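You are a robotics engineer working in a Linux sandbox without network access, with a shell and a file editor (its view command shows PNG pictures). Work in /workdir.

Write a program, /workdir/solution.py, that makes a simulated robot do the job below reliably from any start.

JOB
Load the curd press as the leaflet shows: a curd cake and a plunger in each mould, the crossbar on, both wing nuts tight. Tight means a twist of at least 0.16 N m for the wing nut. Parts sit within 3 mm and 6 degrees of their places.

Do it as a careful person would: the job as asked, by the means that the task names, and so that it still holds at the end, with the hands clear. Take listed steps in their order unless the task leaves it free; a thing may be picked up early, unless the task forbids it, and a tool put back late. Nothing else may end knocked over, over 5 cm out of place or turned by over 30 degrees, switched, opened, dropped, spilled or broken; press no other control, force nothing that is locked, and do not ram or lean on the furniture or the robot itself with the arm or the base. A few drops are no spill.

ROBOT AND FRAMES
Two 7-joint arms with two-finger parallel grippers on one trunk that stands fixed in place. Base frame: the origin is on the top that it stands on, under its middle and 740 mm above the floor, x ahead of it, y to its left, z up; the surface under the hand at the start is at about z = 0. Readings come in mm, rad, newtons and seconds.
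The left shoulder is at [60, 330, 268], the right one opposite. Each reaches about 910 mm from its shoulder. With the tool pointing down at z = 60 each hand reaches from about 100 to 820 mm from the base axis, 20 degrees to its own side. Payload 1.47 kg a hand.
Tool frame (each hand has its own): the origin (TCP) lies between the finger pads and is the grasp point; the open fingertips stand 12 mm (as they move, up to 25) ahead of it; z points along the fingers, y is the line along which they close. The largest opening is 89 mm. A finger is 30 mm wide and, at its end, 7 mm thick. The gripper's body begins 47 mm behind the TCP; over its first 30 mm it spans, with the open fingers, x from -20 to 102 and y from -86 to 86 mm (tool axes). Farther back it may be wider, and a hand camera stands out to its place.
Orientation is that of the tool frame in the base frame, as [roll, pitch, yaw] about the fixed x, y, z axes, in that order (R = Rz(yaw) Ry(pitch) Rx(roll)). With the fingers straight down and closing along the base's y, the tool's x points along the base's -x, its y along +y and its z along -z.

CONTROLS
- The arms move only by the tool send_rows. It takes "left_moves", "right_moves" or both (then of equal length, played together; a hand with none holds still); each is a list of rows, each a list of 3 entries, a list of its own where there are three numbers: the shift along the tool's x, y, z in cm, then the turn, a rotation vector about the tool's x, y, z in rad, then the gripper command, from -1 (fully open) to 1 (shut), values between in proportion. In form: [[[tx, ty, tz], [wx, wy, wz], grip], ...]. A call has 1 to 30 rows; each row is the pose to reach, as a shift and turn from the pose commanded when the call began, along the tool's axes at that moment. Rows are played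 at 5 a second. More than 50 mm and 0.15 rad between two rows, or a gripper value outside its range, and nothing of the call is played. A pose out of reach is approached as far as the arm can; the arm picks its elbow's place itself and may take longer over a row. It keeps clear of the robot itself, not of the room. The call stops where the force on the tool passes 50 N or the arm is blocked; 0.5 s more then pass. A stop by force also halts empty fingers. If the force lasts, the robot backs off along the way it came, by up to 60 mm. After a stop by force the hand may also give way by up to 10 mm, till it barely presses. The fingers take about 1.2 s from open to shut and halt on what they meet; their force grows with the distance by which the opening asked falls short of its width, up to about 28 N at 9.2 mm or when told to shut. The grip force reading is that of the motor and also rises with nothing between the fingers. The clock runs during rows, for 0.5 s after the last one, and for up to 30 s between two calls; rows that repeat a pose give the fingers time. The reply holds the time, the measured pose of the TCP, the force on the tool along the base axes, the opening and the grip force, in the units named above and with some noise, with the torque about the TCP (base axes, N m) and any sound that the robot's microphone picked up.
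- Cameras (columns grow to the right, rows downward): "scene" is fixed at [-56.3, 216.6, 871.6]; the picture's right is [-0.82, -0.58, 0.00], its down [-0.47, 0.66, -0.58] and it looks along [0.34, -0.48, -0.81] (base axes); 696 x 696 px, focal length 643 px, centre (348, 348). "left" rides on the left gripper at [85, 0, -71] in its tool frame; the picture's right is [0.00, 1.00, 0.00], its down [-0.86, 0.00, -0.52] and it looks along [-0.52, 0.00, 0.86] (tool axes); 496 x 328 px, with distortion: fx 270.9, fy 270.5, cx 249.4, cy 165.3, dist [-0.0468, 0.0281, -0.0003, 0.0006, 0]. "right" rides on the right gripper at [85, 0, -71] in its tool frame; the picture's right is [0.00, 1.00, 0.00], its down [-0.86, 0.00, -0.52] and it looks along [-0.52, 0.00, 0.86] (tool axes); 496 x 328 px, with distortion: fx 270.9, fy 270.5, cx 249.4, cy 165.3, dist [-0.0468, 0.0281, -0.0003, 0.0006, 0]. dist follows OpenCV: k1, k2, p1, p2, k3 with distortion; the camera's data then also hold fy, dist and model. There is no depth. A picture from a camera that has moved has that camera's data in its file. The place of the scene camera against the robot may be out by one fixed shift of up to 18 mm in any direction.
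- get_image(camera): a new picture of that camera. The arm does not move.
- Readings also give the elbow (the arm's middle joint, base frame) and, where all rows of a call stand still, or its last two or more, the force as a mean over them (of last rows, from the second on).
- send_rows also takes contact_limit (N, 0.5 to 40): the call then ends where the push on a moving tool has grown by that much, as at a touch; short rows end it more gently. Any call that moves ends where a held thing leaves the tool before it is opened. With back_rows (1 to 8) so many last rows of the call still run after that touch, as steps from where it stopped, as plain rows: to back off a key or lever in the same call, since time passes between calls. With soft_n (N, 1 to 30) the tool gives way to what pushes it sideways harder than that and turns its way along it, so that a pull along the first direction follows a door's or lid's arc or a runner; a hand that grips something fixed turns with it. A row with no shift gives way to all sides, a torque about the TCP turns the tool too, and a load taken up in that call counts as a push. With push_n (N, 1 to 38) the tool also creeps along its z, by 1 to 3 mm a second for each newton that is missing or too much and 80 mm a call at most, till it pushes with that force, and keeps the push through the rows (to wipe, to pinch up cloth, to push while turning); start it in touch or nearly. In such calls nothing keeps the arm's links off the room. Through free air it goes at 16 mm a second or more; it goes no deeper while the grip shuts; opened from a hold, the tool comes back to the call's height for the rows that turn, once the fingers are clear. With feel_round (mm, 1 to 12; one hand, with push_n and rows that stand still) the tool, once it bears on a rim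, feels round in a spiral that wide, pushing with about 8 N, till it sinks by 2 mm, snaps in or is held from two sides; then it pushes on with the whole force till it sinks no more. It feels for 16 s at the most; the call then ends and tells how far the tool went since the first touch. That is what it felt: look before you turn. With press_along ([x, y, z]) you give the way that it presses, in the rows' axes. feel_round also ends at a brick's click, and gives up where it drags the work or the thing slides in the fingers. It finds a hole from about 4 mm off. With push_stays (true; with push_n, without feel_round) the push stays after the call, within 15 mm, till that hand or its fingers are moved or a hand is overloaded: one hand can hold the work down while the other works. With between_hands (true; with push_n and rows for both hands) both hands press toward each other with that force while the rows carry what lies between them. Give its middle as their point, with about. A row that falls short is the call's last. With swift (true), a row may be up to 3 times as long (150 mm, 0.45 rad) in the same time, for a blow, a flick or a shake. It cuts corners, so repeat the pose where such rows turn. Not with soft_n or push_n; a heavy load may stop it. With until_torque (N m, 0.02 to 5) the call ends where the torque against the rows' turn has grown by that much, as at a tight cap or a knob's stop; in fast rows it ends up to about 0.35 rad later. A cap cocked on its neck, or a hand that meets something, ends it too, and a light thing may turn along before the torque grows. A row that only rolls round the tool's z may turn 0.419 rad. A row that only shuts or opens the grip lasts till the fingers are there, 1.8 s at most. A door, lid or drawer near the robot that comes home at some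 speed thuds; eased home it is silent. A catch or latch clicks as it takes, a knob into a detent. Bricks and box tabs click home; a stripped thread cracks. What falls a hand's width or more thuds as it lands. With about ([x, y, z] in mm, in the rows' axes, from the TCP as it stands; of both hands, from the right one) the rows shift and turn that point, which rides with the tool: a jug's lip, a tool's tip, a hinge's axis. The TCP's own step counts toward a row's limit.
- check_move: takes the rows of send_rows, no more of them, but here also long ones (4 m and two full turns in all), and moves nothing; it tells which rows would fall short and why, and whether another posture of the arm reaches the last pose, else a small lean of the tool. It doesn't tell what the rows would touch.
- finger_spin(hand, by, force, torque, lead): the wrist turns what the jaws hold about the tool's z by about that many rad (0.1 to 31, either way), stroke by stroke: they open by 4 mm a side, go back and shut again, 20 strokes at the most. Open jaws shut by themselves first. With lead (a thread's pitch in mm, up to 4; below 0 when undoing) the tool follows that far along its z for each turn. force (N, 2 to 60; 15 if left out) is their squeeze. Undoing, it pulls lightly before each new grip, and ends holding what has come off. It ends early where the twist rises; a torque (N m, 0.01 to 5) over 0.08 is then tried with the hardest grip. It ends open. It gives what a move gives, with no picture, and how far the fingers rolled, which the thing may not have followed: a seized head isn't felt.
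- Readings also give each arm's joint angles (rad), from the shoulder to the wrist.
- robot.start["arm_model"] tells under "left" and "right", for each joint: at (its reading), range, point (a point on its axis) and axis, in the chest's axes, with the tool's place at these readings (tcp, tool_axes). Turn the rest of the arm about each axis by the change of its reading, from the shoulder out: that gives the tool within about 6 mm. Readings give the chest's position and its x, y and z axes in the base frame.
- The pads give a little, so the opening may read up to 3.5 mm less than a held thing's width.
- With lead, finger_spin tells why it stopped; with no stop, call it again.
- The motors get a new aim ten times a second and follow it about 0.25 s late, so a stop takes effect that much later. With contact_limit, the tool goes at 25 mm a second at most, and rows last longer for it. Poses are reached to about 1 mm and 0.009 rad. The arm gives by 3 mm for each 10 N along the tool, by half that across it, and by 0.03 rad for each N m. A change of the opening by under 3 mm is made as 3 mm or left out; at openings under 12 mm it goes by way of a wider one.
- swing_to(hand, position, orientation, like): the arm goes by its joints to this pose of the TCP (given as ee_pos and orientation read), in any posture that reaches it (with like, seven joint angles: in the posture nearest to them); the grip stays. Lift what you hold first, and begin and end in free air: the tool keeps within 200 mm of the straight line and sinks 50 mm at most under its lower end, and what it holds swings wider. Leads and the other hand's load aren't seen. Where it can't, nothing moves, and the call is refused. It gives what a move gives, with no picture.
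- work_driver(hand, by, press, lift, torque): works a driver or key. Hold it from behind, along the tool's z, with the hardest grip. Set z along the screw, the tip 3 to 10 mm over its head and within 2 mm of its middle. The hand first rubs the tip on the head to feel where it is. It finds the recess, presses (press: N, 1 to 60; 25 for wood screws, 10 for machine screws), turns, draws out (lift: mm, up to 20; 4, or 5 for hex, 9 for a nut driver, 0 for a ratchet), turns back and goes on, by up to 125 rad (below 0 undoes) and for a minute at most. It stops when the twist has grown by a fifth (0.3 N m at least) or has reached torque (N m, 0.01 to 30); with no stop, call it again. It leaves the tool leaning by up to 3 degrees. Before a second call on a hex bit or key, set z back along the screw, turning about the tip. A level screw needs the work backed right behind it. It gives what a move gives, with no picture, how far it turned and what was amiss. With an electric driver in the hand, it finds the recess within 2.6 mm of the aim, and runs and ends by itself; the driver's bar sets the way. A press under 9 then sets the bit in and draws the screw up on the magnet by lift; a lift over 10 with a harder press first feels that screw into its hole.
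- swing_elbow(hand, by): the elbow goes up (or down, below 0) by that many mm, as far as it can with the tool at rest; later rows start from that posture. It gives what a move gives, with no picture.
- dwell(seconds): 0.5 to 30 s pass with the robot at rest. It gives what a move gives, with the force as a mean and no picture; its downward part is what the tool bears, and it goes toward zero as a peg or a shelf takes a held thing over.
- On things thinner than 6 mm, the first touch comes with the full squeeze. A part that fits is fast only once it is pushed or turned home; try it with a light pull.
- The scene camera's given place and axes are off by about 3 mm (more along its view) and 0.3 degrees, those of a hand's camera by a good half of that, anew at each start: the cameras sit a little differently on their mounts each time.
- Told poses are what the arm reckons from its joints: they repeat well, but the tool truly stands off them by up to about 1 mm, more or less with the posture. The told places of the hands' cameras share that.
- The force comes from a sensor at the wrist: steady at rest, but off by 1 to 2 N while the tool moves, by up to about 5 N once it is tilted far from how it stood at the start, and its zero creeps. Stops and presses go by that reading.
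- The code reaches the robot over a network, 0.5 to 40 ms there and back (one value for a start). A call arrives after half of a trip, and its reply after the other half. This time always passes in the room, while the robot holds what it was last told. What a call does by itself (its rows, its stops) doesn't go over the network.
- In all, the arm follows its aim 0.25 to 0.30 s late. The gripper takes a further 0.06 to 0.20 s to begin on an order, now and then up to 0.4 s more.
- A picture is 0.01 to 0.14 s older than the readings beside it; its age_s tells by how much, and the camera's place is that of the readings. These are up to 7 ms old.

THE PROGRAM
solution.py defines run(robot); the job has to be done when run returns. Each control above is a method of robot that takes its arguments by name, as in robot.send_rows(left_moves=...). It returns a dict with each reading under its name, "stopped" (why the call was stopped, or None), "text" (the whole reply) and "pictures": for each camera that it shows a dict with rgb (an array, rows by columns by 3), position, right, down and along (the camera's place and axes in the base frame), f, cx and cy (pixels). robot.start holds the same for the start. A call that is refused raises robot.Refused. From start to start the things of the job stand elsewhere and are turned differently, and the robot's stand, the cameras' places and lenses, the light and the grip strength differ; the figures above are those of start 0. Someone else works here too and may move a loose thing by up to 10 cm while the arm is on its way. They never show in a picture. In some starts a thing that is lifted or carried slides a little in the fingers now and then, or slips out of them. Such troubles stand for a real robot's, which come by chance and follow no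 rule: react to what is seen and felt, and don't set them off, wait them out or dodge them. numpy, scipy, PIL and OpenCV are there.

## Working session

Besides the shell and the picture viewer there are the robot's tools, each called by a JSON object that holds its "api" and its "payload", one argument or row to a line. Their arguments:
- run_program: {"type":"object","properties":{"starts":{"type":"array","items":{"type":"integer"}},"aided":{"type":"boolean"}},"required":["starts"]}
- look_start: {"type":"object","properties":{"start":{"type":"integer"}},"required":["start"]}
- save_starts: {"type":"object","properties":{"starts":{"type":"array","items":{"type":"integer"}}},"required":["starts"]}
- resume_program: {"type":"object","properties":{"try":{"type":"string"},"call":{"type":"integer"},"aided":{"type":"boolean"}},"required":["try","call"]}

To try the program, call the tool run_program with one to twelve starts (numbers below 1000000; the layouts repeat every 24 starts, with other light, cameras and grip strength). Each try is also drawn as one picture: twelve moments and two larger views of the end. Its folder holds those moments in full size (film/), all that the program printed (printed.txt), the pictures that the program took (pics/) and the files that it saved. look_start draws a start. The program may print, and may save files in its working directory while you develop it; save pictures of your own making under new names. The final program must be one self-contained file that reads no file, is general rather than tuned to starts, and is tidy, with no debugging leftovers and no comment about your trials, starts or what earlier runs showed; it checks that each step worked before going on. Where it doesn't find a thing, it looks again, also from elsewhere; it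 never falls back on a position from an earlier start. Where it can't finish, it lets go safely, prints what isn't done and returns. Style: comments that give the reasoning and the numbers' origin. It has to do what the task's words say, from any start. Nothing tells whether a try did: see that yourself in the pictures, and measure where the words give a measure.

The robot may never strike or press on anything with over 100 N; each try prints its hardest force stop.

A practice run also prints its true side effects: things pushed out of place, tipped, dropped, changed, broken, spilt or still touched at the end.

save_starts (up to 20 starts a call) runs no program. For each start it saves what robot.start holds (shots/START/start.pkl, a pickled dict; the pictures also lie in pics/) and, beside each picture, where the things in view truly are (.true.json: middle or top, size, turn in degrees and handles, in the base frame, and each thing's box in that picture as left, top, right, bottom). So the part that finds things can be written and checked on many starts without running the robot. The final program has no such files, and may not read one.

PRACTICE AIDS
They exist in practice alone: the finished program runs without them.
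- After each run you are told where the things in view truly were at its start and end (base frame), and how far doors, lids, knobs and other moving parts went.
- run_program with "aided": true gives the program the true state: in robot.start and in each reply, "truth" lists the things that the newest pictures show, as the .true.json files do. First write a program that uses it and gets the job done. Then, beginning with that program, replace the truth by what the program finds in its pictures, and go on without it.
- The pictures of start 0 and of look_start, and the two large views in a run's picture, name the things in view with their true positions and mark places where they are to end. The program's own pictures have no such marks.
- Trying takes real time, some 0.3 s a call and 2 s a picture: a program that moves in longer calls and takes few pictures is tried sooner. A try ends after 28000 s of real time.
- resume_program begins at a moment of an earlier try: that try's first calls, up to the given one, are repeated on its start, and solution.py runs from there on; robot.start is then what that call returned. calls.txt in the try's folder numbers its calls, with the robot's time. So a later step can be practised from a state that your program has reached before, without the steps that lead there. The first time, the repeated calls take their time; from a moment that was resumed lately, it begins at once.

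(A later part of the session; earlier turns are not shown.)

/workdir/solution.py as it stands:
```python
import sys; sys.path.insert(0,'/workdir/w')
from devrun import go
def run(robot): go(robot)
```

View /workdir/w/a.png

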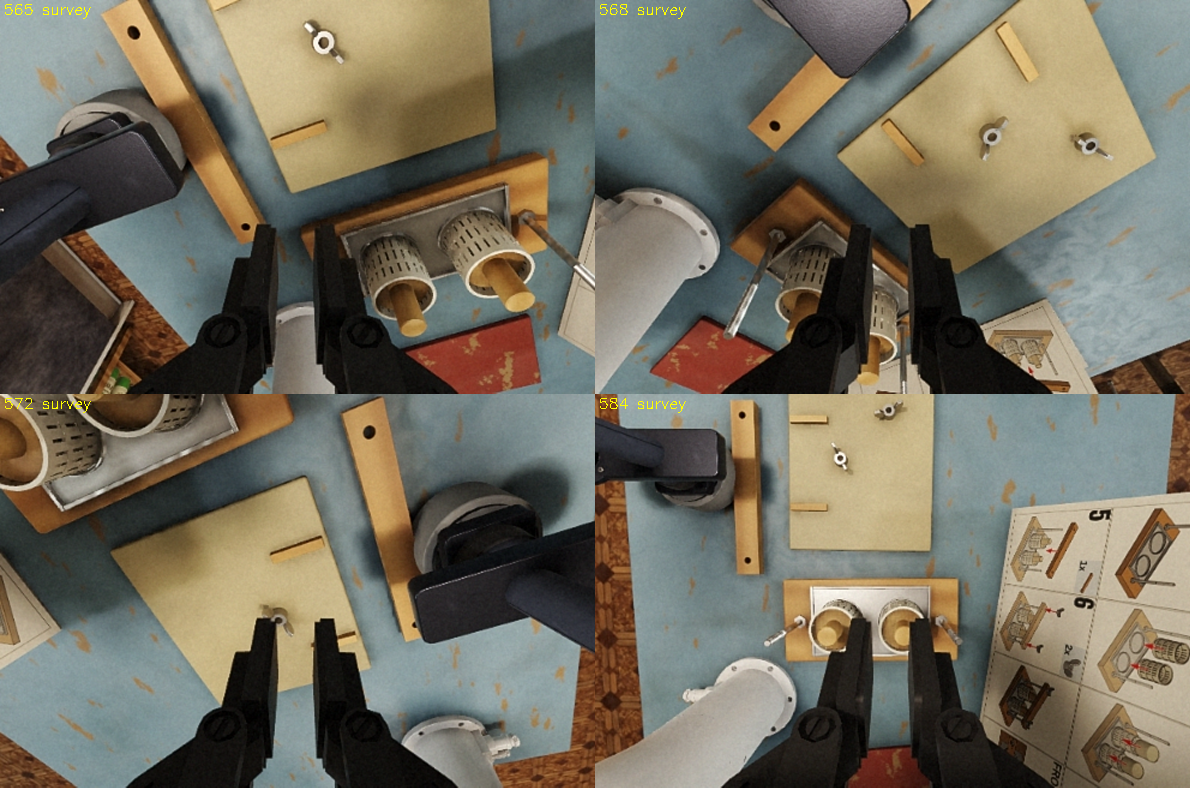

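```bash
cd /workdir; wc -l src/*.py; cat w/build.py; ls runs 2>/dev/null | tail -5; ls
```

```text
   80 src/a_head.py
  153 src/b_arm.py
  198 src/c_things.py
  155 src/d_sight.py
  121 src/e_search.py
  277 src/f_motion.py
  734 src/g_job.py
 1718 total
import glob,sys
src=''.join(open(f).read() for f in sorted(glob.glob('/workdir/src/*.py')))
open('/workdir/w/lib.py','w').write(src)
if len(sys.argv)>1 and sys.argv[1]=='final': open('/workdir/solution.py','w').write(src)
045_start16
045_start18
045_start19
045_start39
045_start40
pics
runs
shots
solution.py
src
src_033
src_036
src_041
src_042
start0
w
```

```bash
cd /workdir; cat src/a_head.py src/b_arm.py src/c_things.py
```

```text
"""Load the curd press: moulds, curd cakes, plungers, crossbar, wing nuts.

Lengths are in mm and angles in rad, in the base frame unless a name says otherwise.
"""
import collections
import contextlib
import functools
import itertools

import cv2
import numpy as np
from scipy import ndimage
from scipy.spatial.transform import Rotation

UP = np.array([0.0, 0.0, 1.0])


def unit(v):
    return v / np.maximum(np.linalg.norm(v, axis=-1, keepdims=True), 1e-9)


def wrap(angle, period=2 * np.pi):
    return (angle + period / 2) % period - period / 2


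def turn(rotvec):
    return Rotation.from_rotvec(rotvec).as_matrix()


def turn_about(axis, angle):
    """Rotation matrices about x (0), y (1) or z (2), one for each angle."""
    angle = np.asarray(angle, float)
    i, j = (axis + 1) % 3, (axis + 2) % 3
    rot = np.zeros(angle.shape + (3, 3))
    rot[..., axis, axis] = 1
    rot[..., i, i] = rot[..., j, j] = np.cos(angle)
    rot[..., j, i] = np.sin(angle)
    rot[..., i, j] = -np.sin(angle)
    return rot


def frame(pos=(0, 0, 0), rot=None):
    pose = np.eye(4)
    pose[:3, 3] = pos
    if rot is not None:
        pose[:3, :3] = rot
    return pose


def inverse(pose):
    return frame(-pose[:3, :3].T @ pose[:3, 3], pose[:3, :3].T)


def carry(pose, points):
    return np.asarray(points) @ pose[:3, :3].T + pose[:3, 3]


def raised(pose, by):
    return frame(by * UP) @ pose


def rolled(pose, angle):
    return pose @ frame(rot=turn_about(2, angle))


def standing(pos, yaw=0.0):
    return frame(pos, turn_about(2, yaw))


def pointing_down(pos, yaw):
    """A tool pose with the fingers down and the tool's x (the camera's side) at the bearing yaw."""
    return frame(pos, turn_about(2, yaw) @ np.diag([1.0, -1.0, -1.0]))


def yaw_of(pose):
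    return np.arctan2(pose[1, 0], pose[0, 0])


def tilt_of(pose):
    return np.arccos(min(1.0, abs(pose[2, 2])))


# ---------------------------------------------------------------- the arms' geometry

# robot.start["arm_model"] with all joints at zero, measured from the shoulder: the arm then stands
# upright, joints 1, 3, 5, 7 turn about z and the others about y. The left arm is the right one's mirror image.
PIVOTS = np.array([[0, 0, 0], [0, 0, 0], [0, 0, 293], [52.5, 0, 293],
                   [-25, 0, 635.5], [-25, 0, 635.5], [-101, 0, 732.5]])
TOOL_AT_ZERO = frame((-101, 0, 882.3), np.diag([-1.0, -1.0, 1.0]))

# The right arm's outline as capsules (link, end, end, radius), measured in pictures of the arm.
LINK_CAPSULES = [
    (0, (0, 0, -260), (0, 0, -113), 48), (1, (0, 0, -113), (0, 0, 0), 48), (1, (0, -8, 0), (0, 60, 0), 52),
    (2, (0, 82, -12), (0, 82, 105), 50), (2, (0, 80, 105), (0, 0, 110), 46), (2, (0, 0, 110), (0, 0, 200), 46),
    (3, (0, 0, 200), (52, 20, 293), 46), (3, (52, 25, 293), (52, -50, 293), 46),
    (4, (52, -70, 293), (-25, -70, 375), 44), (4, (-25, -70, 385), (-25, 0, 385), 42),
    (4, (-25, 0, 385), (-25, 0, 510), 42), (5, (-25, 0, 510), (-25, -60, 625), 40),
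    (6, (-25, -55, 635), (-25, 15, 635), 42), (7, (-101, 0, 620), (-101, 0, 715), 44)]
# The same for the hand, in tool axes: body, the box on its back, camera; and the wide open fingers with their knuckles.
HAND_CAPSULES = [((3, -20, -125), (3, 20, -125), 38), ((4, -25, -78), (4, 25, -78), 34),
                 ((-38, 0, -108), (-38, 0, -90), 20), ((55, 0, -110), (93, 0, -82), 20)]
FINGER_CAPSULES = [((0, 70, -62), (0, 46, 2), 18), ((0, -70, -62), (0, -46, 2), 18)]
WIDE_OPEN = 89.6      # the opening that the command -1 stands for; it is linear down to 0 at +1
# The camera mast between the arms: foot, pole and head.
MAST_CAPSULES = [((0, 0, 20), (0, 0, 50), 42), ((3, 0, 120), (-170, 0, 750), 24), ((-110, 0, 810), (-170, 0, 810), 70)]


def knuckle(opening):
    """The place in tool axes of a finger's knuckle, the hand's widest point, as measured in pictures."""
    return np.array([0, np.interp(opening, (0, 56, 89), (46, 70, 79)), np.interp(opening, (0, 56, 89), (-40, -52, -66))])


def balls(a, b, radius):
    """A capsule as a row of spheres (x, y, z, radius)."""
    count = int(np.ceil(np.linalg.norm(np.subtract(b, a)) / (0.9 * radius))) + 1
    return np.c_[np.linspace(a, b, count), np.full(count, radius)]


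def gap_between(a, b):
    """The least gap between two sets of spheres, for each of the postures along the first axis."""
    pa, pb = a[..., :3], b[..., :3]
    square = (pa ** 2).sum(-1)[..., :, None] + (pb ** 2).sum(-1)[..., None, :] - 2 * pa @ np.swapaxes(pb, -1, -2)
    return (np.sqrt(np.maximum(square, 0)) - a[..., :, None, 3] - b[..., None, :, 3]).min((-1, -2))


MAST = np.vstack([balls(*capsule) for capsule in MAST_CAPSULES])


class Arm:
    """Forward and inverse kinematics of one arm, and the room that it takes up."""

    def __init__(self, side, start):
        model = start["arm_model"][side]
        self.sense = np.array([-1 if side == "left" and i % 2 == 0 else 1 for i in range(7)])
        self.roll = np.eye(7)[6] * self.sense      # the joint motion that rolls the tool about its z
        self.shoulder = np.add(start["chest position"], model["point"][0])
        self.low, self.high = np.transpose(model["range"])
        rows = [(link, ball * (1, self.sense[0], 1, 1)) for link, *shape in LINK_CAPSULES for ball in balls(*shape)]
        rows += [(7, np.r_[carry(TOOL_AT_ZERO, ball[:3]), ball[3]])
                 for shape in HAND_CAPSULES + FINGER_CAPSULES for ball in balls(*shape)]
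        self.link = np.array([link for link, _ in rows])
        self.shape = np.array([ball for _, ball in rows])
        # The way in which each sphere goes as the fingers open; theirs alone lie over 30 mm off the hand's middle.
        self.outward = np.outer((self.link == 7) * (abs(self.shape[:, 1]) > 30) * np.sign(self.shape[:, 1]), (0, 1, 0))

    def links(self, q):
        """Rotation and shift of links 0 to 7 for postures q (n by 7)."""
        q = np.atleast_2d(q) * self.sense
        rots = [np.tile(np.eye(3), (len(q), 1, 1))]
        shifts = [np.tile(self.shoulder, (len(q), 1))]
        for i, pivot in enumerate(PIVOTS):
            rots.append(rots[-1] @ turn_about(1 if i % 2 else 2, q[:, i]))
            shifts.append(shifts[-1] + (rots[-2] - rots[-1]) @ pivot)
        return np.stack(rots, 1), np.stack(shifts, 1)

    def tool(self, q):
        rots, shifts = self.links(q)
        poses = np.tile(np.eye(4), (len(rots), 1, 1))
        poses[:, :3, :3], poses[:, :3, 3] = rots[:, 7], shifts[:, 7]
        return poses @ TOOL_AT_ZERO

    def spheres(self, q, opening=WIDE_OPEN):
        rots, shifts = self.links(q)
        centres = self.shape[:, :3] + self.outward * (knuckle(opening) - knuckle(WIDE_OPEN))
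        centres = np.einsum("nsij,sj->nsi", rots[:, self.link], centres) + shifts[:, self.link]
        return np.concatenate([centres, np.broadcast_to(self.shape[:, 3:], centres.shape[:2] + (1,))], -1)

    def own_gap(self, spheres):
        """The gap from the hand and wrist to the arm's own column and upper arm, and from the arm to the mast."""
        link = self.link
        return np.minimum.reduce([gap_between(spheres[:, link >= 6], spheres[:, link <= 2]),
                                  gap_between(spheres[:, link == 4], spheres[:, link == 0]),
                                  gap_between(spheres[:, link == 7], spheres[:, link == 3]),
                                  gap_between(spheres[:, link >= 3], MAST)])

    def stop_gap(self, q):
        return np.minimum(q - self.low, self.high - q).min(-1)

    def postures(self, pose, step=0.06):
        """All postures that put the tool at pose, with joint 7 tried in steps.

        Joint 7 fixes the wrist's centre, its distance from the shoulder fixes the elbow's bend, and the
        elbow must swivel to where the forearm is square to the axis of joint 6.
        """
        q7 = np.arange(self.low[6], self.high[6], step)
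        rot6 = pose[:3, :3] @ TOOL_AT_ZERO[:3, :3].T @ turn_about(2, -q7)
        reach = pose[:3, 3] + rot6 @ (PIVOTS[5] - TOOL_AT_ZERO[:3, 3]) - self.shoulder
        upper, fore = PIVOTS[3], PIVOTS[4] - PIVOTS[3]
        bend = ((reach ** 2).sum(1) - upper @ upper - fore @ fore) / (2 * np.linalg.norm(upper) * np.linalg.norm(fore))
        q4 = np.arctan2(upper[0], upper[2]) - np.arctan2(fore[0], fore[2]) + np.arccos(np.clip(bend, -1, 1))
        rot4 = turn_about(1, q4)
        line = unit(upper + rot4 @ fore)
        normal = np.cross([0, 1, 0], line)
        way, axis6 = unit(reach), rot6[:, :, 1]
        along = (way * axis6).sum(1)
        aside = axis6 - along[:, None] * way
        swivel = -(rot4[:, :, 2] * line).sum(1) * along / (
            (rot4[:, :, 2] * normal).sum(1) * np.linalg.norm(aside, axis=1) + 1e-12)
        valid = (abs(bend) < 1) & (abs(swivel) < 1)
        cos = np.clip(swivel, -1, 1)[:, None]
        found = []
        for side, flip in itertools.product((1, -1), (1, -1)):
            out = cos * unit(aside) + side * np.sqrt(1 - cos ** 2) * np.cross(way, unit(aside))
            rot3 = np.stack([way, out, np.cross(way, out)], 2) @ np.stack([line, normal, np.cross(line, normal)], 1)
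            wrist = np.swapaxes(rot3 @ rot4, 1, 2) @ rot6
            found.append(np.c_[np.arctan2(flip * rot3[:, 1, 2], flip * rot3[:, 0, 2]),
                               flip * np.arccos(np.clip(rot3[:, 2, 2], -1, 1)),
                               np.arctan2(flip * rot3[:, 2, 1], -flip * rot3[:, 2, 0]), q4,
                               np.arctan2(-wrist[:, 0, 1], wrist[:, 1, 1]),
                               np.arctan2(-wrist[:, 2, 0], wrist[:, 2, 2]), q7][valid] * self.sense)
        q = np.vstack(found)
        return q[self.stop_gap(q) > 0]

    def follow(self, q, poses):
        """Postures (poses by n by 7) that lead from each of q through the poses with the least joint motion,
        and whether each got there."""
        q, path, arrived = np.array(q, float, ndmin=2), [], True
        axes = np.array([[0, i % 2, 1 - i % 2] for i in range(7)]) * self.sense[:, None]
        for pose in poses:
            for _ in range(4):
                rots, shifts = self.links(q)
                tip = rots[:, 7] @ TOOL_AT_ZERO[:3, 3] + shifts[:, 7]
                spin = np.einsum("nkij,kj->nki", rots[:, :7], axes)
                pivot = np.einsum("nkij,kj->nki", rots[:, :7], PIVOTS) + shifts[:, :7]
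                # 300 mm, a link's length, makes shifts and turns comparable.
                jac = np.concatenate([np.cross(spin, tip[:, None] - pivot) / 300, spin], 2)
                left = pose[:3, :3] @ np.swapaxes(rots[:, 7] @ TOOL_AT_ZERO[:3, :3], 1, 2)
                error = np.c_[(pose[:3, 3] - tip) / 300, Rotation.from_matrix(left).as_rotvec()]
                move = jac @ np.linalg.solve(np.swapaxes(jac, 1, 2) @ jac + 1e-4 * np.eye(6), error[..., None])
                q = q + np.clip(move[..., 0], -0.3, 0.3)
            arrived = arrived & (abs(error).max(1) < 0.003)
            path.append(q)
        return np.array(path), arrived


# ---------------------------------------------------------------- the things and the hand as shapes

class Solid:
    """A block, rod or tube that stands upright in pose, for gaps and lines of sight."""

    def __init__(self, pose, half_x, half_y, bottom, top, is_round=False, bore=0):
        self.back = inverse(pose @ frame((0, 0, (bottom + top) / 2)))
        self.half, self.is_round, self.bore = np.array([half_x, half_y, (top - bottom) / 2]), is_round, bore

    def distance(self, points):
        local = carry(self.back, points)
        out = abs(local) - self.half
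        if self.is_round:
            radius = np.hypot(local[..., 0], local[..., 1])
            wall = np.maximum(radius - self.half[0], self.bore - radius if self.bore else -np.inf)
            out = np.stack([wall, out[..., 2]], -1)
        return np.linalg.norm(np.maximum(out, 0), axis=-1) + np.minimum(out.max(-1), 0)

    def hides(self, points, eye):
        """Whether it lies between each point and the eye. It is shrunk so that it just clears its own edges,
        and a ray that only cuts a corner doesn't count, as rims are rounded by up to 3 mm."""
        shrink = 0.15 - np.minimum(self.distance(points), 0)[:, None]
        half, start = self.half - shrink, carry(self.back, points)
        ray = carry(self.back, eye) - start + 1e-9
        cuts = (np.stack([-half, half]) - start) / ray
        enter, leave = np.maximum(cuts.min(0).max(1), 0), np.minimum(cuts.max(0).min(1), 1)
        if self.is_round:
            square = (ray[:, :2] ** 2).sum(1)
            nearest = -(start * ray)[:, :2].sum(1) / square
            miss = ((start + nearest[:, None] * ray)[:, :2] ** 2).sum(1)
            chord = np.sqrt(np.maximum(half[:, 0] ** 2 - miss, 0) / square)
            enter, leave = np.maximum(enter, nearest - chord), np.minimum(leave, nearest + chord)
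            widest = miss + square * np.maximum((enter - nearest) ** 2, (leave - nearest) ** 2)
            leave = np.where(widest < (self.bore + 0.15) ** 2, 0, leave)
        return (leave - enter) * np.linalg.norm(ray, axis=1) > 3.1


def block(half_x, half_y, bottom, top, x=0):
    return x, (half_x, half_y, bottom, top)


def rod(radius, bottom, top, x=0, bore=0):
    return x, (radius, radius, bottom, top, True, bore)


def ring(radius, z, x=0, weight=1.0, bevel=0):
    """An edge is a function that gives its corners as seen from the eye, and a weight for how sharp it is.

    A rounded rim (bevel is its radius, below 0 for a lower rim) shows where it turns away from the eye.
    """
    out = turn_about(2, np.linspace(0, 2 * np.pi, 73))[:, :, 0]

    def corners(eye):
        core = (x, 0, z - bevel) + (radius - abs(bevel)) * out
        view = eye - core
        return core + unit(abs(bevel * view[:, 2:]) * out + bevel * abs((view * out).sum(1, keepdims=True)) * UP) * abs(bevel)
    return corners, weight


def path(corners, weight=1.0):
    return (lambda eye: np.array(corners, float)), weight


def oblong(half_x, half_y, z, weight=1.0):
    return path([(half_x * i, half_y * j, z) for i, j in ((1, 1), (-1, 1), (-1, -1), (1, -1), (1, 1))], weight)


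def flanks(low, high, x=0, weight=1.0):
    """The two lines where a rod or cone, given by (radius, z) at its ends, turns away from the eye."""
    def corners(eye, side):
        slope = (high[0] - low[0]) / (high[1] - low[1])
        reach = (low[0] + slope * (eye[2] - low[1])) / (np.hypot(eye[0] - x, eye[1]) + 1e-9)
        angle = np.arctan2(eye[1], eye[0] - x) + side * np.arccos(np.clip(reach, -1, 1))
        return np.array([(x + r * np.cos(angle), r * np.sin(angle), z) for r, z in (low, high)])
    return [(functools.partial(corners, side=side), weight) for side in (1, -1)]


TRAY_TOP, SEAT_X, POST_X, POST_TOP = 26, 43, 100, 150
HEIGHT = {"press": TRAY_TOP, "leaflet": 0, "mould": 62, "cake": 42, "plunger": 52, "bar": 18, "nut": 21}
WING = np.array([(9.5, 0, 2.8), (15.8, 0, 5), (20.9, 0, 13), (19.6, 0, 20.8), (13, 0, 20.8), (7.6, 0, 11.6)])

# Each thing in its own frame (the middle of its foot, z up), as measured in the hand cameras' pictures.
SOLIDS = {
    "press": [block(125, 60, 0, 22), block(86, 51, 22, TRAY_TOP), rod(4, 22, POST_TOP, POST_X), rod(4, 22, POST_TOP, -POST_X)],
    "mould": [rod(30, 0, 62, bore=27)],
    "cake": [rod(25, 0, 42)],
    "plunger": [rod(26, 0, 9.6), rod(11.4, 9.6, 52)],
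    "bar": [block(120, 16, 0, 18)],
    "nut": [rod(9.5, 0, 11), block(4, 1.6, 8, 21, 17), block(4, 1.6, 8, 21, -17)],
    "leaflet": [block(153, 210, -120, 0)]}
EDGES = {
    "press": [oblong(124.6, 59.5, 21.7), oblong(124.4, 59.3, 1.8, 0.3), oblong(83.6, 49.6, 30.2),
              *[edge for end in (1, -1) for edge in (ring(31.9, 29, end * SEAT_X, 0.4), ring(3, 149.7, end * POST_X, 2),
                                                     *flanks((3.85, 28), (3.85, 149), end * POST_X))]],
    "mould": [ring(29.9, 61.7), ring(26.75, 61.7), ring(30, 0, weight=0.3), *flanks((29.7, 0), (29.7, 62), weight=0.6)],
    "cake": [ring(24.9, 41.6, bevel=3), ring(24.9, 0.6, weight=0.6, bevel=-3), *flanks((25, 3), (25, 39))],
    "plunger": [ring(26.1, 10, bevel=1), ring(25.7, 0, weight=0.5, bevel=-1), ring(11.5, 51.6, bevel=1.5), ring(11.4, 9.5),
                *flanks((11.4, 10), (11.4, 50))],
    "bar": [oblong(119.9, 15.9, 18), oblong(119.8, 15.75, 0.2), ring(4.5, 18, POST_X, 3), ring(4.5, 18, -POST_X, 3)],
    "nut": [ring(4, 11.1, weight=2), ring(4.3, 0, weight=2), ring(8, 11.1), ring(9.5, 0), *flanks((9.3, 0), (7.8, 11), weight=0.5),
            *[path(WING * (end, 1, 1) + (0, face, 0), 0.5) for end in (1, -1) for face in (1.6, -1.6)]],
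    "leaflet": [oblong(153, 210, 0)]}
# How far from upright a part that has fallen can come to rest, on the level or across a board's edge.
FALLEN_TILTS = {"mould": (0.65, 1.57), "cake": (0.65, 1.57), "plunger": (1.9, 2.13), "nut": (1.7, 2.15, 3.14)}


class Thing:
    def __init__(self, kind, pose):
        self.kind, self.pose = kind, pose
        self.squash = np.ones(3)      # a soft thing's size along its axes, as shares of its size at rest

    def point(self, share):
        """The point on its axis at that share of its height."""
        return carry(self.pose, (0, 0, share * HEIGHT[self.kind]))

    @property
    def tilt(self):
        return np.arccos(np.clip(self.pose[2, 2], -1, 1))

    @property
    def fallen(self):
        """Whether it is tipped over further than a part that stands on a board's edge."""
        return self.kind in FALLEN_TILTS and self.tilt > 0.45

    def lowest(self):
        return min(carry(self.pose, corners(np.array([1, 0, -3000])))[:, 2].min() for corners, _ in EDGES[self.kind])

    def solids(self):
        return [Solid(self.pose @ frame((x, 0, 0)), *shape) for x, shape in SOLIDS[self.kind]]

    def outline(self, eye, spacing):
        """Points along its edges, as far as it doesn't hide them itself: places and directions (own frame), weights."""
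        own_eye, found = carry(inverse(self.pose), eye) / self.squash, []
        for corners, weight in EDGES[self.kind]:
            corners = corners(own_eye)
            steps = np.diff(corners, axis=0)
            ends = np.cumsum(np.linalg.norm(steps, axis=1))
            count = max(int(ends[-1] / spacing), 2 * min(len(steps), 6))
            along = (np.arange(count) + 0.5) * ends[-1] / count
            piece = np.searchsorted(ends, along)
            ways = unit(steps[piece])
            found.append(np.c_[corners[piece + 1] - (ends[piece] - along)[:, None] * ways, ways, np.full(count, weight)])
        found = np.vstack(found)
        found = found[~hidden(found[:, :3], own_eye, Thing(self.kind, np.eye(4)).solids())]
        return found * np.r_[self.squash, self.squash, 1]


def tipped(kind, tilt):
    """The pose of a part that is tipped about its x, with its middle at the origin."""
    return frame(rot=turn_about(0, tilt)) @ frame((0, 0, -HEIGHT[kind] / 2))


def hidden(points, eye, solids):
    return np.any([np.zeros(len(points), bool)] + [solid.hides(points, eye) for solid in solids], 0)


def solids_of(things):
    return [solid for thing in things for solid in thing.solids()]


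def fingertip(opening):
    """How far the fingertips stand ahead of the TCP: they swing on 50 mm links, from 12 (open) to 25."""
    return np.sqrt(50 ** 2 - ((opening - 22) / 2) ** 2) - 25


def skin(xs, ys, zs):
    """Points on a box's faces, 8 mm apart at most."""
    axes = [np.linspace(a, b, int((b - a) / 8) + 2) for a, b in (xs, ys, zs)]
    points = np.stack(np.meshgrid(*axes), -1).reshape(-1, 3)
    return points[((points == points.min(0)) | (points == points.max(0))).any(1)]


def finger_parts(opening):
    """The fingers' tips, shanks and links in tool axes, as measured in pictures of the hand."""
    half, tip = opening / 2, fingertip(opening)
    link = np.linspace([0, half + 8, tip - 44], knuckle(opening), 4)
    parts = [skin((-15, 15), (half, half + 7), (tip - 10, tip)), skin((-15, 15), (half, half + 12), (tip - 45, tip - 10)),
             np.vstack([skin((-10, 10), (-7, 7), (-7, 7)) + centre for centre in link])]
    return parts + [part * (1, -1, 1) for part in parts]


# The rest of the hand: palm, body, the box on its back, the camera and its bracket, the wrist.
HAND_SKIN = np.vstack([skin((-22, 31), (-51, 51), (-55, -47)), skin((-31, 36), (-50, 50), (-100, -80)),
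                       skin((-57, -32), (-16, 16), (-100, -80)), np.linspace((38, 0, -113), (80, 0, -87), 8),
                       skin((-13, 13), (-12, 12), (-13, 13)) @ turn([0, -0.54, 0]).T + (92, 0, -81),
                       *[turn_about(2, np.arange(12) * np.pi / 6) @ (46, 0, z) for z in range(-260, -119, 20)]])


def least_gap(points, poses, obstacles):
    """The least gap between points that ride through the poses and the obstacles."""
    points = np.concatenate([carry(pose, points) for pose in poses])
    return min([solid.distance(points).min() for solid in obstacles], default=np.inf)


def hand_gap(poses, opening, obstacles):
    return least_gap(np.vstack([HAND_SKIN, *finger_parts(opening)]), poses, obstacles)
```

```bash
cd /workdir; cat src/d_sight.py src/e_search.py
```

```text
# ---------------------------------------------------------------- measuring things in pictures

class Picture:
    """One picture of a hand camera. mount corrects the camera's told place and is shared by all its pictures."""

    def __init__(self, data, mount, tool, opening, spheres):
        self.data, self.mount, self.tool = data, mount, tool
        self.told = frame(data["position"], Rotation.from_matrix(np.c_[data["right"], data["down"], data["along"]]).as_matrix())
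        self.colour = cv2.GaussianBlur(np.asarray(data["rgb"], np.float32), (0, 0), 0.6)
        # Slopes as a share of the local brightness, so that an edge counts the same in light and in shade.
        level = cv2.GaussianBlur(self.colour.mean(2), (0, 0), 3)[..., None] + 25
        self.slope = [cv2.Scharr(self.colour, cv2.CV_32F, *order, scale=1 / 32) / level for order in ((1, 0), (0, 1))]
        self.clear = self.mask(opening, spheres)

    @property
    def camera(self):
        return self.told @ frame(self.mount[:3], turn(self.mount[3:]))

    @property
    def eye(self):
        return self.camera[:3, 3]

    def project(self, points, camera=None):
        local = carry(inverse(self.camera if camera is None else camera), points)
        flat = np.clip(local[..., :2] / np.maximum(local[..., 2:], 1), -3, 3)
        square = (flat ** 2).sum(-1, keepdims=True)
        k1, k2, p1, p2, _ = self.data["dist"]
        bent = flat * (1 + k1 * square + k2 * square ** 2 + 2 * (flat @ (p2, p1))[..., None]) + square * (p2, p1)
        return bent * (self.data["f"], self.data["fy"]) + (self.data["cx"], self.data["cy"])

    def mask(self, opening, spheres):
        """1 where the picture shows the room, 0 on the fingers, the arms and the picture's border."""
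        clear = np.ones(self.colour.shape[:2], np.uint8)
        for part in finger_parts(opening):
            cv2.fillConvexPoly(clear, cv2.convexHull(np.int32(self.project(carry(self.tool, part)))), 0)
        for *centre, radius in spheres:
            way = centre - self.eye
            if way @ self.camera[:3, 2] > 0.5 * np.linalg.norm(way) > 0.6 * radius:
                across = unit(np.cross(way, self.camera[:3, 0]))
                rim = centre + radius * (turn(np.outer(np.arange(12) * np.pi / 6, unit(way))) @ across)
                cv2.fillConvexPoly(clear, cv2.convexHull(np.int32(self.project(rim))), 0)
        return np.float32(cv2.erode(clear, np.ones((7, 7), np.uint8), borderValue=0))

    def shows(self, points):
        return ndimage.map_coordinates(self.clear, self.project(points).T[::-1], order=1) > 0.99


def sample(image, pixels):
    return cv2.remap(image, np.float32(pixels), None, cv2.INTER_LINEAR)


def nudged(pose, by):
    return pose @ frame(by[:3], turn(by[3:]))


FAINT_EDGE = 0.03     # a slope per pixel, as a share of the brightness, that stands well out of the grain
PROFILE_STEP = 0.5    # pixels


class Trace:
    """A thing's outline laid on one picture, with the strength of edges to either side of each of its points."""

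    def __init__(self, thing, picture, others, reach):
        self.picture, eye = picture, picture.eye
        scale = np.linalg.norm(thing.pose[:3, 3] - eye) / picture.data["f"]
        outline = thing.outline(eye, 3 * scale)
        points = carry(thing.pose, outline[:, :3])
        seen = picture.shows(points) & ~hidden(points, eye, others)
        outline, points = outline[seen], points[seen]
        self.points, self.weight = outline[:, :3], outline[:, 6]
        if not len(points):
            return
        self.pixels = picture.project(points)
        way = unit(picture.project(carry(thing.pose, outline[:, :3] + 0.1 * outline[:, 3:6])) - self.pixels)
        self.normal = way[:, ::-1] * (1, -1)
        self.offsets = np.arange(-int(reach / scale) - 4, int(reach / scale) + 4.1, PROFILE_STEP)
        spots = self.pixels[:, None] + self.offsets[:, None] * self.normal[:, None]
        slope = np.stack([sum(sample(image, spots + k * way[:, None]) for k in (-1, 0, 1)) / 3 for image in picture.slope], -1)
        across, along = (np.sqrt((np.einsum("nscd,nd->nsc", slope, v) ** 2).mean(-1)) for v in (self.normal, way))
        # Only a peak of the slope that runs with the outline is an edge; a parabola gives its place.
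        before, after = np.roll(across, 1, 1), np.roll(across, -1, 1)
        peak = (across > before) & (across >= after) & (sample(picture.clear, spots) > 0.99)
        peak[:, [0, -1]] = False
        self.strength = peak * np.tanh(np.maximum(across - 1.5 * along, 0) / FAINT_EDGE) ** 2
        self.steepness = across
        self.place = self.offsets + PROFILE_STEP * peak * (after - before) / (2 * (2 * across - before - after) + 1e-9)

    def shift(self, pose, mount_by=np.zeros(6)):
        """How far each point moves along its normal with the thing at pose."""
        pixels = self.picture.project(carry(pose, self.points), nudged(self.picture.camera, mount_by))
        return ((pixels - self.pixels) * self.normal).sum(1)

    def support(self, shifts, blur):
        """For rows of shifts, the weighted sum of edge strength that the outline then lies on."""
        kernel = np.exp(-0.5 * ((self.offsets[:, None] - self.offsets) / blur) ** 2)
        spread = np.tanh(1.5 * self.strength @ kernel)
        column = np.clip(np.rint((shifts - self.offsets[0]) / PROFILE_STEP), 0, len(self.offsets) - 1).astype(int)
        return spread[np.arange(len(self.points)), column] @ self.weight

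    def match(self, shift, blur):
        """The offset to the likeliest edge for each point, and the trust in it."""
        off = self.place - shift[:, None]
        trust = self.strength * np.exp(-0.5 * (off / blur) ** 2)
        best = (trust * np.sqrt(self.steepness)).argmax(1)[:, None]
        return np.take_along_axis(off, best, 1)[:, 0], np.take_along_axis(trust, best, 1)[:, 0]


def measure(thing, pictures, spread, others=(), about=None, mount_spread=(0,) * 6):
    """Moves thing.pose to where its outline lies on the pictures' edges, and returns the share of it that does.

    spread is how far off the pose may be: shifts along, then turns round the axes of about (by default upright at its
    top, or its own if it has fallen). With mount_spread the camera's mount is corrected too, from several sides' pictures.
    """
    spread = np.r_[spread, mount_spread]
    if about is None:
        about = frame(thing.point(0.5), thing.pose[:3, :3]) if thing.fallen else frame(thing.point(1))
    offset = inverse(about) @ thing.pose
    size = max(abs(x) + max(shape[:4]) for x, shape in SOLIDS[thing.kind])
    random, found, share, whole = np.random.default_rng(0), np.zeros(12), 0, 0
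    for reach, widths in ((2 * max(spread[:3]) + size * max(spread[3:6]), (1, 0.4, 0.16)), (1.5, ())):
        traces = [trace for trace in (Trace(thing, p, others, reach) for p in pictures) if len(trace.points) > 8]
        if not traces:
            return 0
        # The unknowns count in units of their spread, so their prior is the unit matrix.
        slopes = [np.transpose([trace.shift(nudged(about, (found * spread + by)[:6]) @ offset, by[6:])
                                for by in np.diag(spread) / 100]) * 100 for trace in traces]
        step = np.zeros(12)
        for width in widths:
            tries = step + width * random.normal(size=(600, 12)) * (spread > 0) * (np.arange(600) > 0)[:, None]
            scores = sum(trace.support(tries @ slope.T, 0.7 + 0.3 * width * np.sqrt((slope ** 2).sum(1).mean()))
                         for trace, slope in zip(traces, slopes))
            step = tries[(scores / (scores.max() + 1e-9) - 0.005 * (tries ** 2).sum(1)).argmax()]
        slope, weight = np.vstack(slopes), np.concatenate([trace.weight for trace in traces])
        for blur in (2, 1.5, 1.2, 1, 0.8, 0.8):
            off, trust = np.hstack([trace.match(s @ step, blur) for trace, s in zip(traces, slopes)])
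            pull = slope.T * (trust * weight)
            step = step + np.linalg.solve(pull @ slope + np.eye(12), pull @ off - found - step)
        whole = max(whole, weight.sum())      # a pose must not gain by hiding its faint edges
        found, share = found + step, trust @ weight / whole
        thing.pose = nudged(about, (found * spread)[:6]) @ offset
        pictures[0].mount += (step * spread)[6:]
    return share


def measure_likeliest(thing, pictures, guesses, others, about=None):
    """Measure from each guess (pose, spread, doubt), and keep the fit whose share less its doubt is the best."""
    fits = []
    for pose, spread, doubt in guesses:
        thing.pose = pose
        share = measure(thing, pictures, spread, others, about)
        fits.append((share - doubt, share, thing.pose))
    _, share, thing.pose = max(fits, key=lambda fit: fit[0])
    return share


# ---------------------------------------------------------------- finding things

CELL = 2                              # the maps' grid, about one pixel of a picture taken from the survey height
MAP_X, MAP_Y = np.arange(20, 660, CELL), np.arange(-780, 780, CELL)     # what the hands reach in front of the trunk
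BEARINGS = 12                         # classes of edge direction
# log(red / blue) of each thing's faces, with room for the cameras' colour casts: wood is warm, the table is below 0.
WARMTH = {"press": (-0.05, 1.2), "bar": (0.33, 0.9), "plunger": (0.42, 1.2), "mould": (0.03, 0.55),
          "cake": (-0.05, 0.3), "nut": (-0.05, 0.45), "leaflet": (0, 0.5)}
LEAFLET_AT_REST = frame((0, 0, 133), turn_about(1, -np.pi / 3))         # its face leans back by 30 degrees


class Overhead:
    """The pictures laid on level planes: an edge at a plane's height falls on the same cells in all of them."""

    def __init__(self, pictures):
        self.pictures, self.planes = pictures, {}

    def plane(self, z):
        """For each bearing, a map of how surely (in percent) an edge runs that way at the height z."""
        if z not in self.planes:
            grid = np.stack(np.meshgrid(MAP_X[1::4] + CELL / 2, MAP_Y[1::4] + CELL / 2, [z], indexing="ij"), -1)[:, :, 0]
            edges, seen = 0, 0.3
            for picture in self.pictures:
                pixels = cv2.resize(np.float32(picture.project(grid)), None, fx=4, fy=4)
                flat, clear = sample(picture.colour, pixels), sample(picture.clear, pixels)
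                slope = cv2.Scharr(flat, -1, 0, 1, scale=1 / 32) + 1j * cv2.Scharr(flat, -1, 1, 0, scale=1 / 32)
                # Squaring doubles the slope's angle, so that it doesn't matter which side is the brighter.
                square = -(slope ** 2).mean(2) / (cv2.GaussianBlur(flat.mean(2), (0, 0), 3) + 25) ** 2
                size = abs(square) + 1e-9
                edges, seen = edges + clear * np.tanh(np.sqrt(size) / FAINT_EDGE) ** 2 * square / size, seen + clear
            ways = np.exp(-2j * np.pi * np.arange(BEARINGS) / BEARINGS).astype(np.complex64)
            self.planes[z] = [np.pad(np.int8(np.rint(100 * (edges / seen * way).real)), 130) for way in ways]
        return self.planes[z]

    def score(self, outline, pose):
        """The mean edge strength under an outline's level edges, with pose's origin put on each cell in turn."""
        points, ways = carry(pose, outline[:, :3]), outline[:, 3:6] @ pose[:3, :3].T
        use = (abs(ways[:, 2]) < 0.4) & (points[:, 2] < 100)
        cells = np.rint(points[use] / (CELL, CELL, 10)).astype(int)
        bearings = np.rint(np.arctan2(ways[use, 1], ways[use, 0]) / np.pi * BEARINGS).astype(int) % BEARINGS
        total = np.zeros((len(MAP_X), len(MAP_Y)), np.int16)
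        for (i, j, k), bearing in zip(cells + (130, 130, 0), bearings):
            total += self.plane(10 * k)[bearing][i:i + len(MAP_X), j:j + len(MAP_Y)]
        return total / np.float32(100 * len(cells))

    def guesses(self, kind, rest, floors, yaws):
        """The poses at which the outline scores best, each with its score."""
        size = max(abs(x) + max(shape[:2]) for x, shape in SOLIDS[kind])
        outline = Thing(kind, rest).outline(np.array([1, 0, 3000]), size / 7)
        poses = [standing((0, 0, floor), yaw) @ rest for floor in floors for yaw in yaws]
        best, which = np.zeros((len(MAP_X), len(MAP_Y)), np.float32), np.zeros((len(MAP_X), len(MAP_Y)), np.int16)
        for index, pose in enumerate(poses):
            score = self.score(outline, pose)
            np.putmask(which, score > best, index)
            np.maximum(best, score, out=best)
        peaks = np.argwhere((best == ndimage.maximum_filter(best, 11)) & (best > 0.4 * best.max() + 0.02))
        peaks = sorted(peaks, key=lambda cell: -best[tuple(cell)])[:150]
        return [(best[i, j], frame((MAP_X[i], MAP_Y[j], 0)) @ poses[which[i, j]]) for i, j in peaks]


@functools.lru_cache
def body_points(kind):
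    """Points spread through a thing's body, in its own frame."""
    size = max(abs(x) + max(shape[:4]) for x, shape in SOLIDS[kind])
    points = np.random.default_rng(0).uniform(-size, size, (40000, 3))
    depth = np.min([solid.distance(points) for solid in Thing(kind, np.eye(4)).solids()], 0)
    return points[(depth < -1) & (points[:, 2] > -15)][:200]


def colour_share(thing, pictures, others):
    """How much of the thing has its kind's colour in the pictures; ten misses at the outset mark down what hardly shows."""
    points, (low, high), fits = carry(thing.pose, body_points(thing.kind)), WARMTH[thing.kind], [np.zeros(10)]
    for picture in pictures:
        seen = picture.shows(points) & ~hidden(points, picture.eye, others)
        colour = sample(picture.colour, picture.project(points)[None])[0][seen] + 4
        warmth = np.log(colour[:, 0] / colour[:, 2])
        fits.append(np.clip(np.minimum(warmth - low, high - warmth) / 0.12 + 1, 0, 1))
    return np.concatenate(fits).mean()


def overlaps(thing, others):
    """Whether it stands in the room that one of the others takes up, their hollows included."""
    def inside(a, b):
        solids = [Solid(b.pose @ frame((x, 0, 0)), *shape[:5]) for x, shape in SOLIDS[b.kind]]
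        return np.mean(np.min([solid.distance(carry(a.pose, body_points(a.kind))) for solid in solids], 0) < 0) > 0.15
    return any(inside(thing, other) or inside(other, thing) for other in others)


def resting(kind, tilt):
    if kind == "leaflet":
        return LEAFLET_AT_REST
    return raised(tipped(kind, tilt), -Thing(kind, tipped(kind, tilt)).lowest()) if tilt else np.eye(4)


def search(view, kind, known, fixtures, fallen_too=False):
    """Things of a kind apart from the known ones, the likeliest first, each with a mark from 0 to 1."""
    floors = (0,) if kind in ("press", "leaflet") else (0, 10, 20)
    others, marked, found = solids_of(known) + fixtures, [], []
    for tilt in (0, *FALLEN_TILTS.get(kind, ()) * fallen_too):
        # The yaw's step moves a thing's ends by 5 mm, an edge's width on the maps; half a turn changes nothing that stands.
        count = {"press": 80, "bar": 76, "leaflet": 132, "nut": 14}.get(kind, 1)
        yaws = np.linspace(-np.pi, np.pi, 32, endpoint=False) if tilt else np.linspace(-np.pi / 2, np.pi / 2, count, endpoint=False)
        rough = []
        for score, pose in view.guesses(kind, resting(kind, tilt), floors, yaws):
            thing = Thing(kind, pose)
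            if not overlaps(thing, known) and least_gap(thing.point(0.5)[None], [np.eye(4)], fixtures) > 8:
                rough.append((score * colour_share(thing, view.pictures, others), thing))
        for _, thing in sorted(rough, key=lambda pair: -pair[0])[:8]:
            share = measure(thing, view.pictures, SEARCH_SPREAD["fallen" if tilt else kind], others)
            marked.append((share * colour_share(thing, view.pictures, others) - 0.05 * thing.fallen, thing))
    for mark, thing in sorted(marked, key=lambda pair: -pair[0]):
        if not overlaps(thing, known + [other for _, other in found]):
            found.append((mark, thing))
    return found


SEARCH_SPREAD = {"press": (3, 3, 0, 0, 0, 0.02), "leaflet": (4, 15, 2, 0, 0.02, 0.02), "bar": (3, 3, 5, 0.02, 0.02, 0.02),
                 "mould": (3, 3, 4, 0.15, 0.15, 0), "cake": (3, 3, 4, 0.15, 0.15, 0), "plunger": (3, 3, 4, 0.1, 0.1, 0),
                 "nut": (2, 2, 4, 0.03, 0.03, 0.15), "fallen": (3, 4, 3, 0.12, 0.12, 0)}
```

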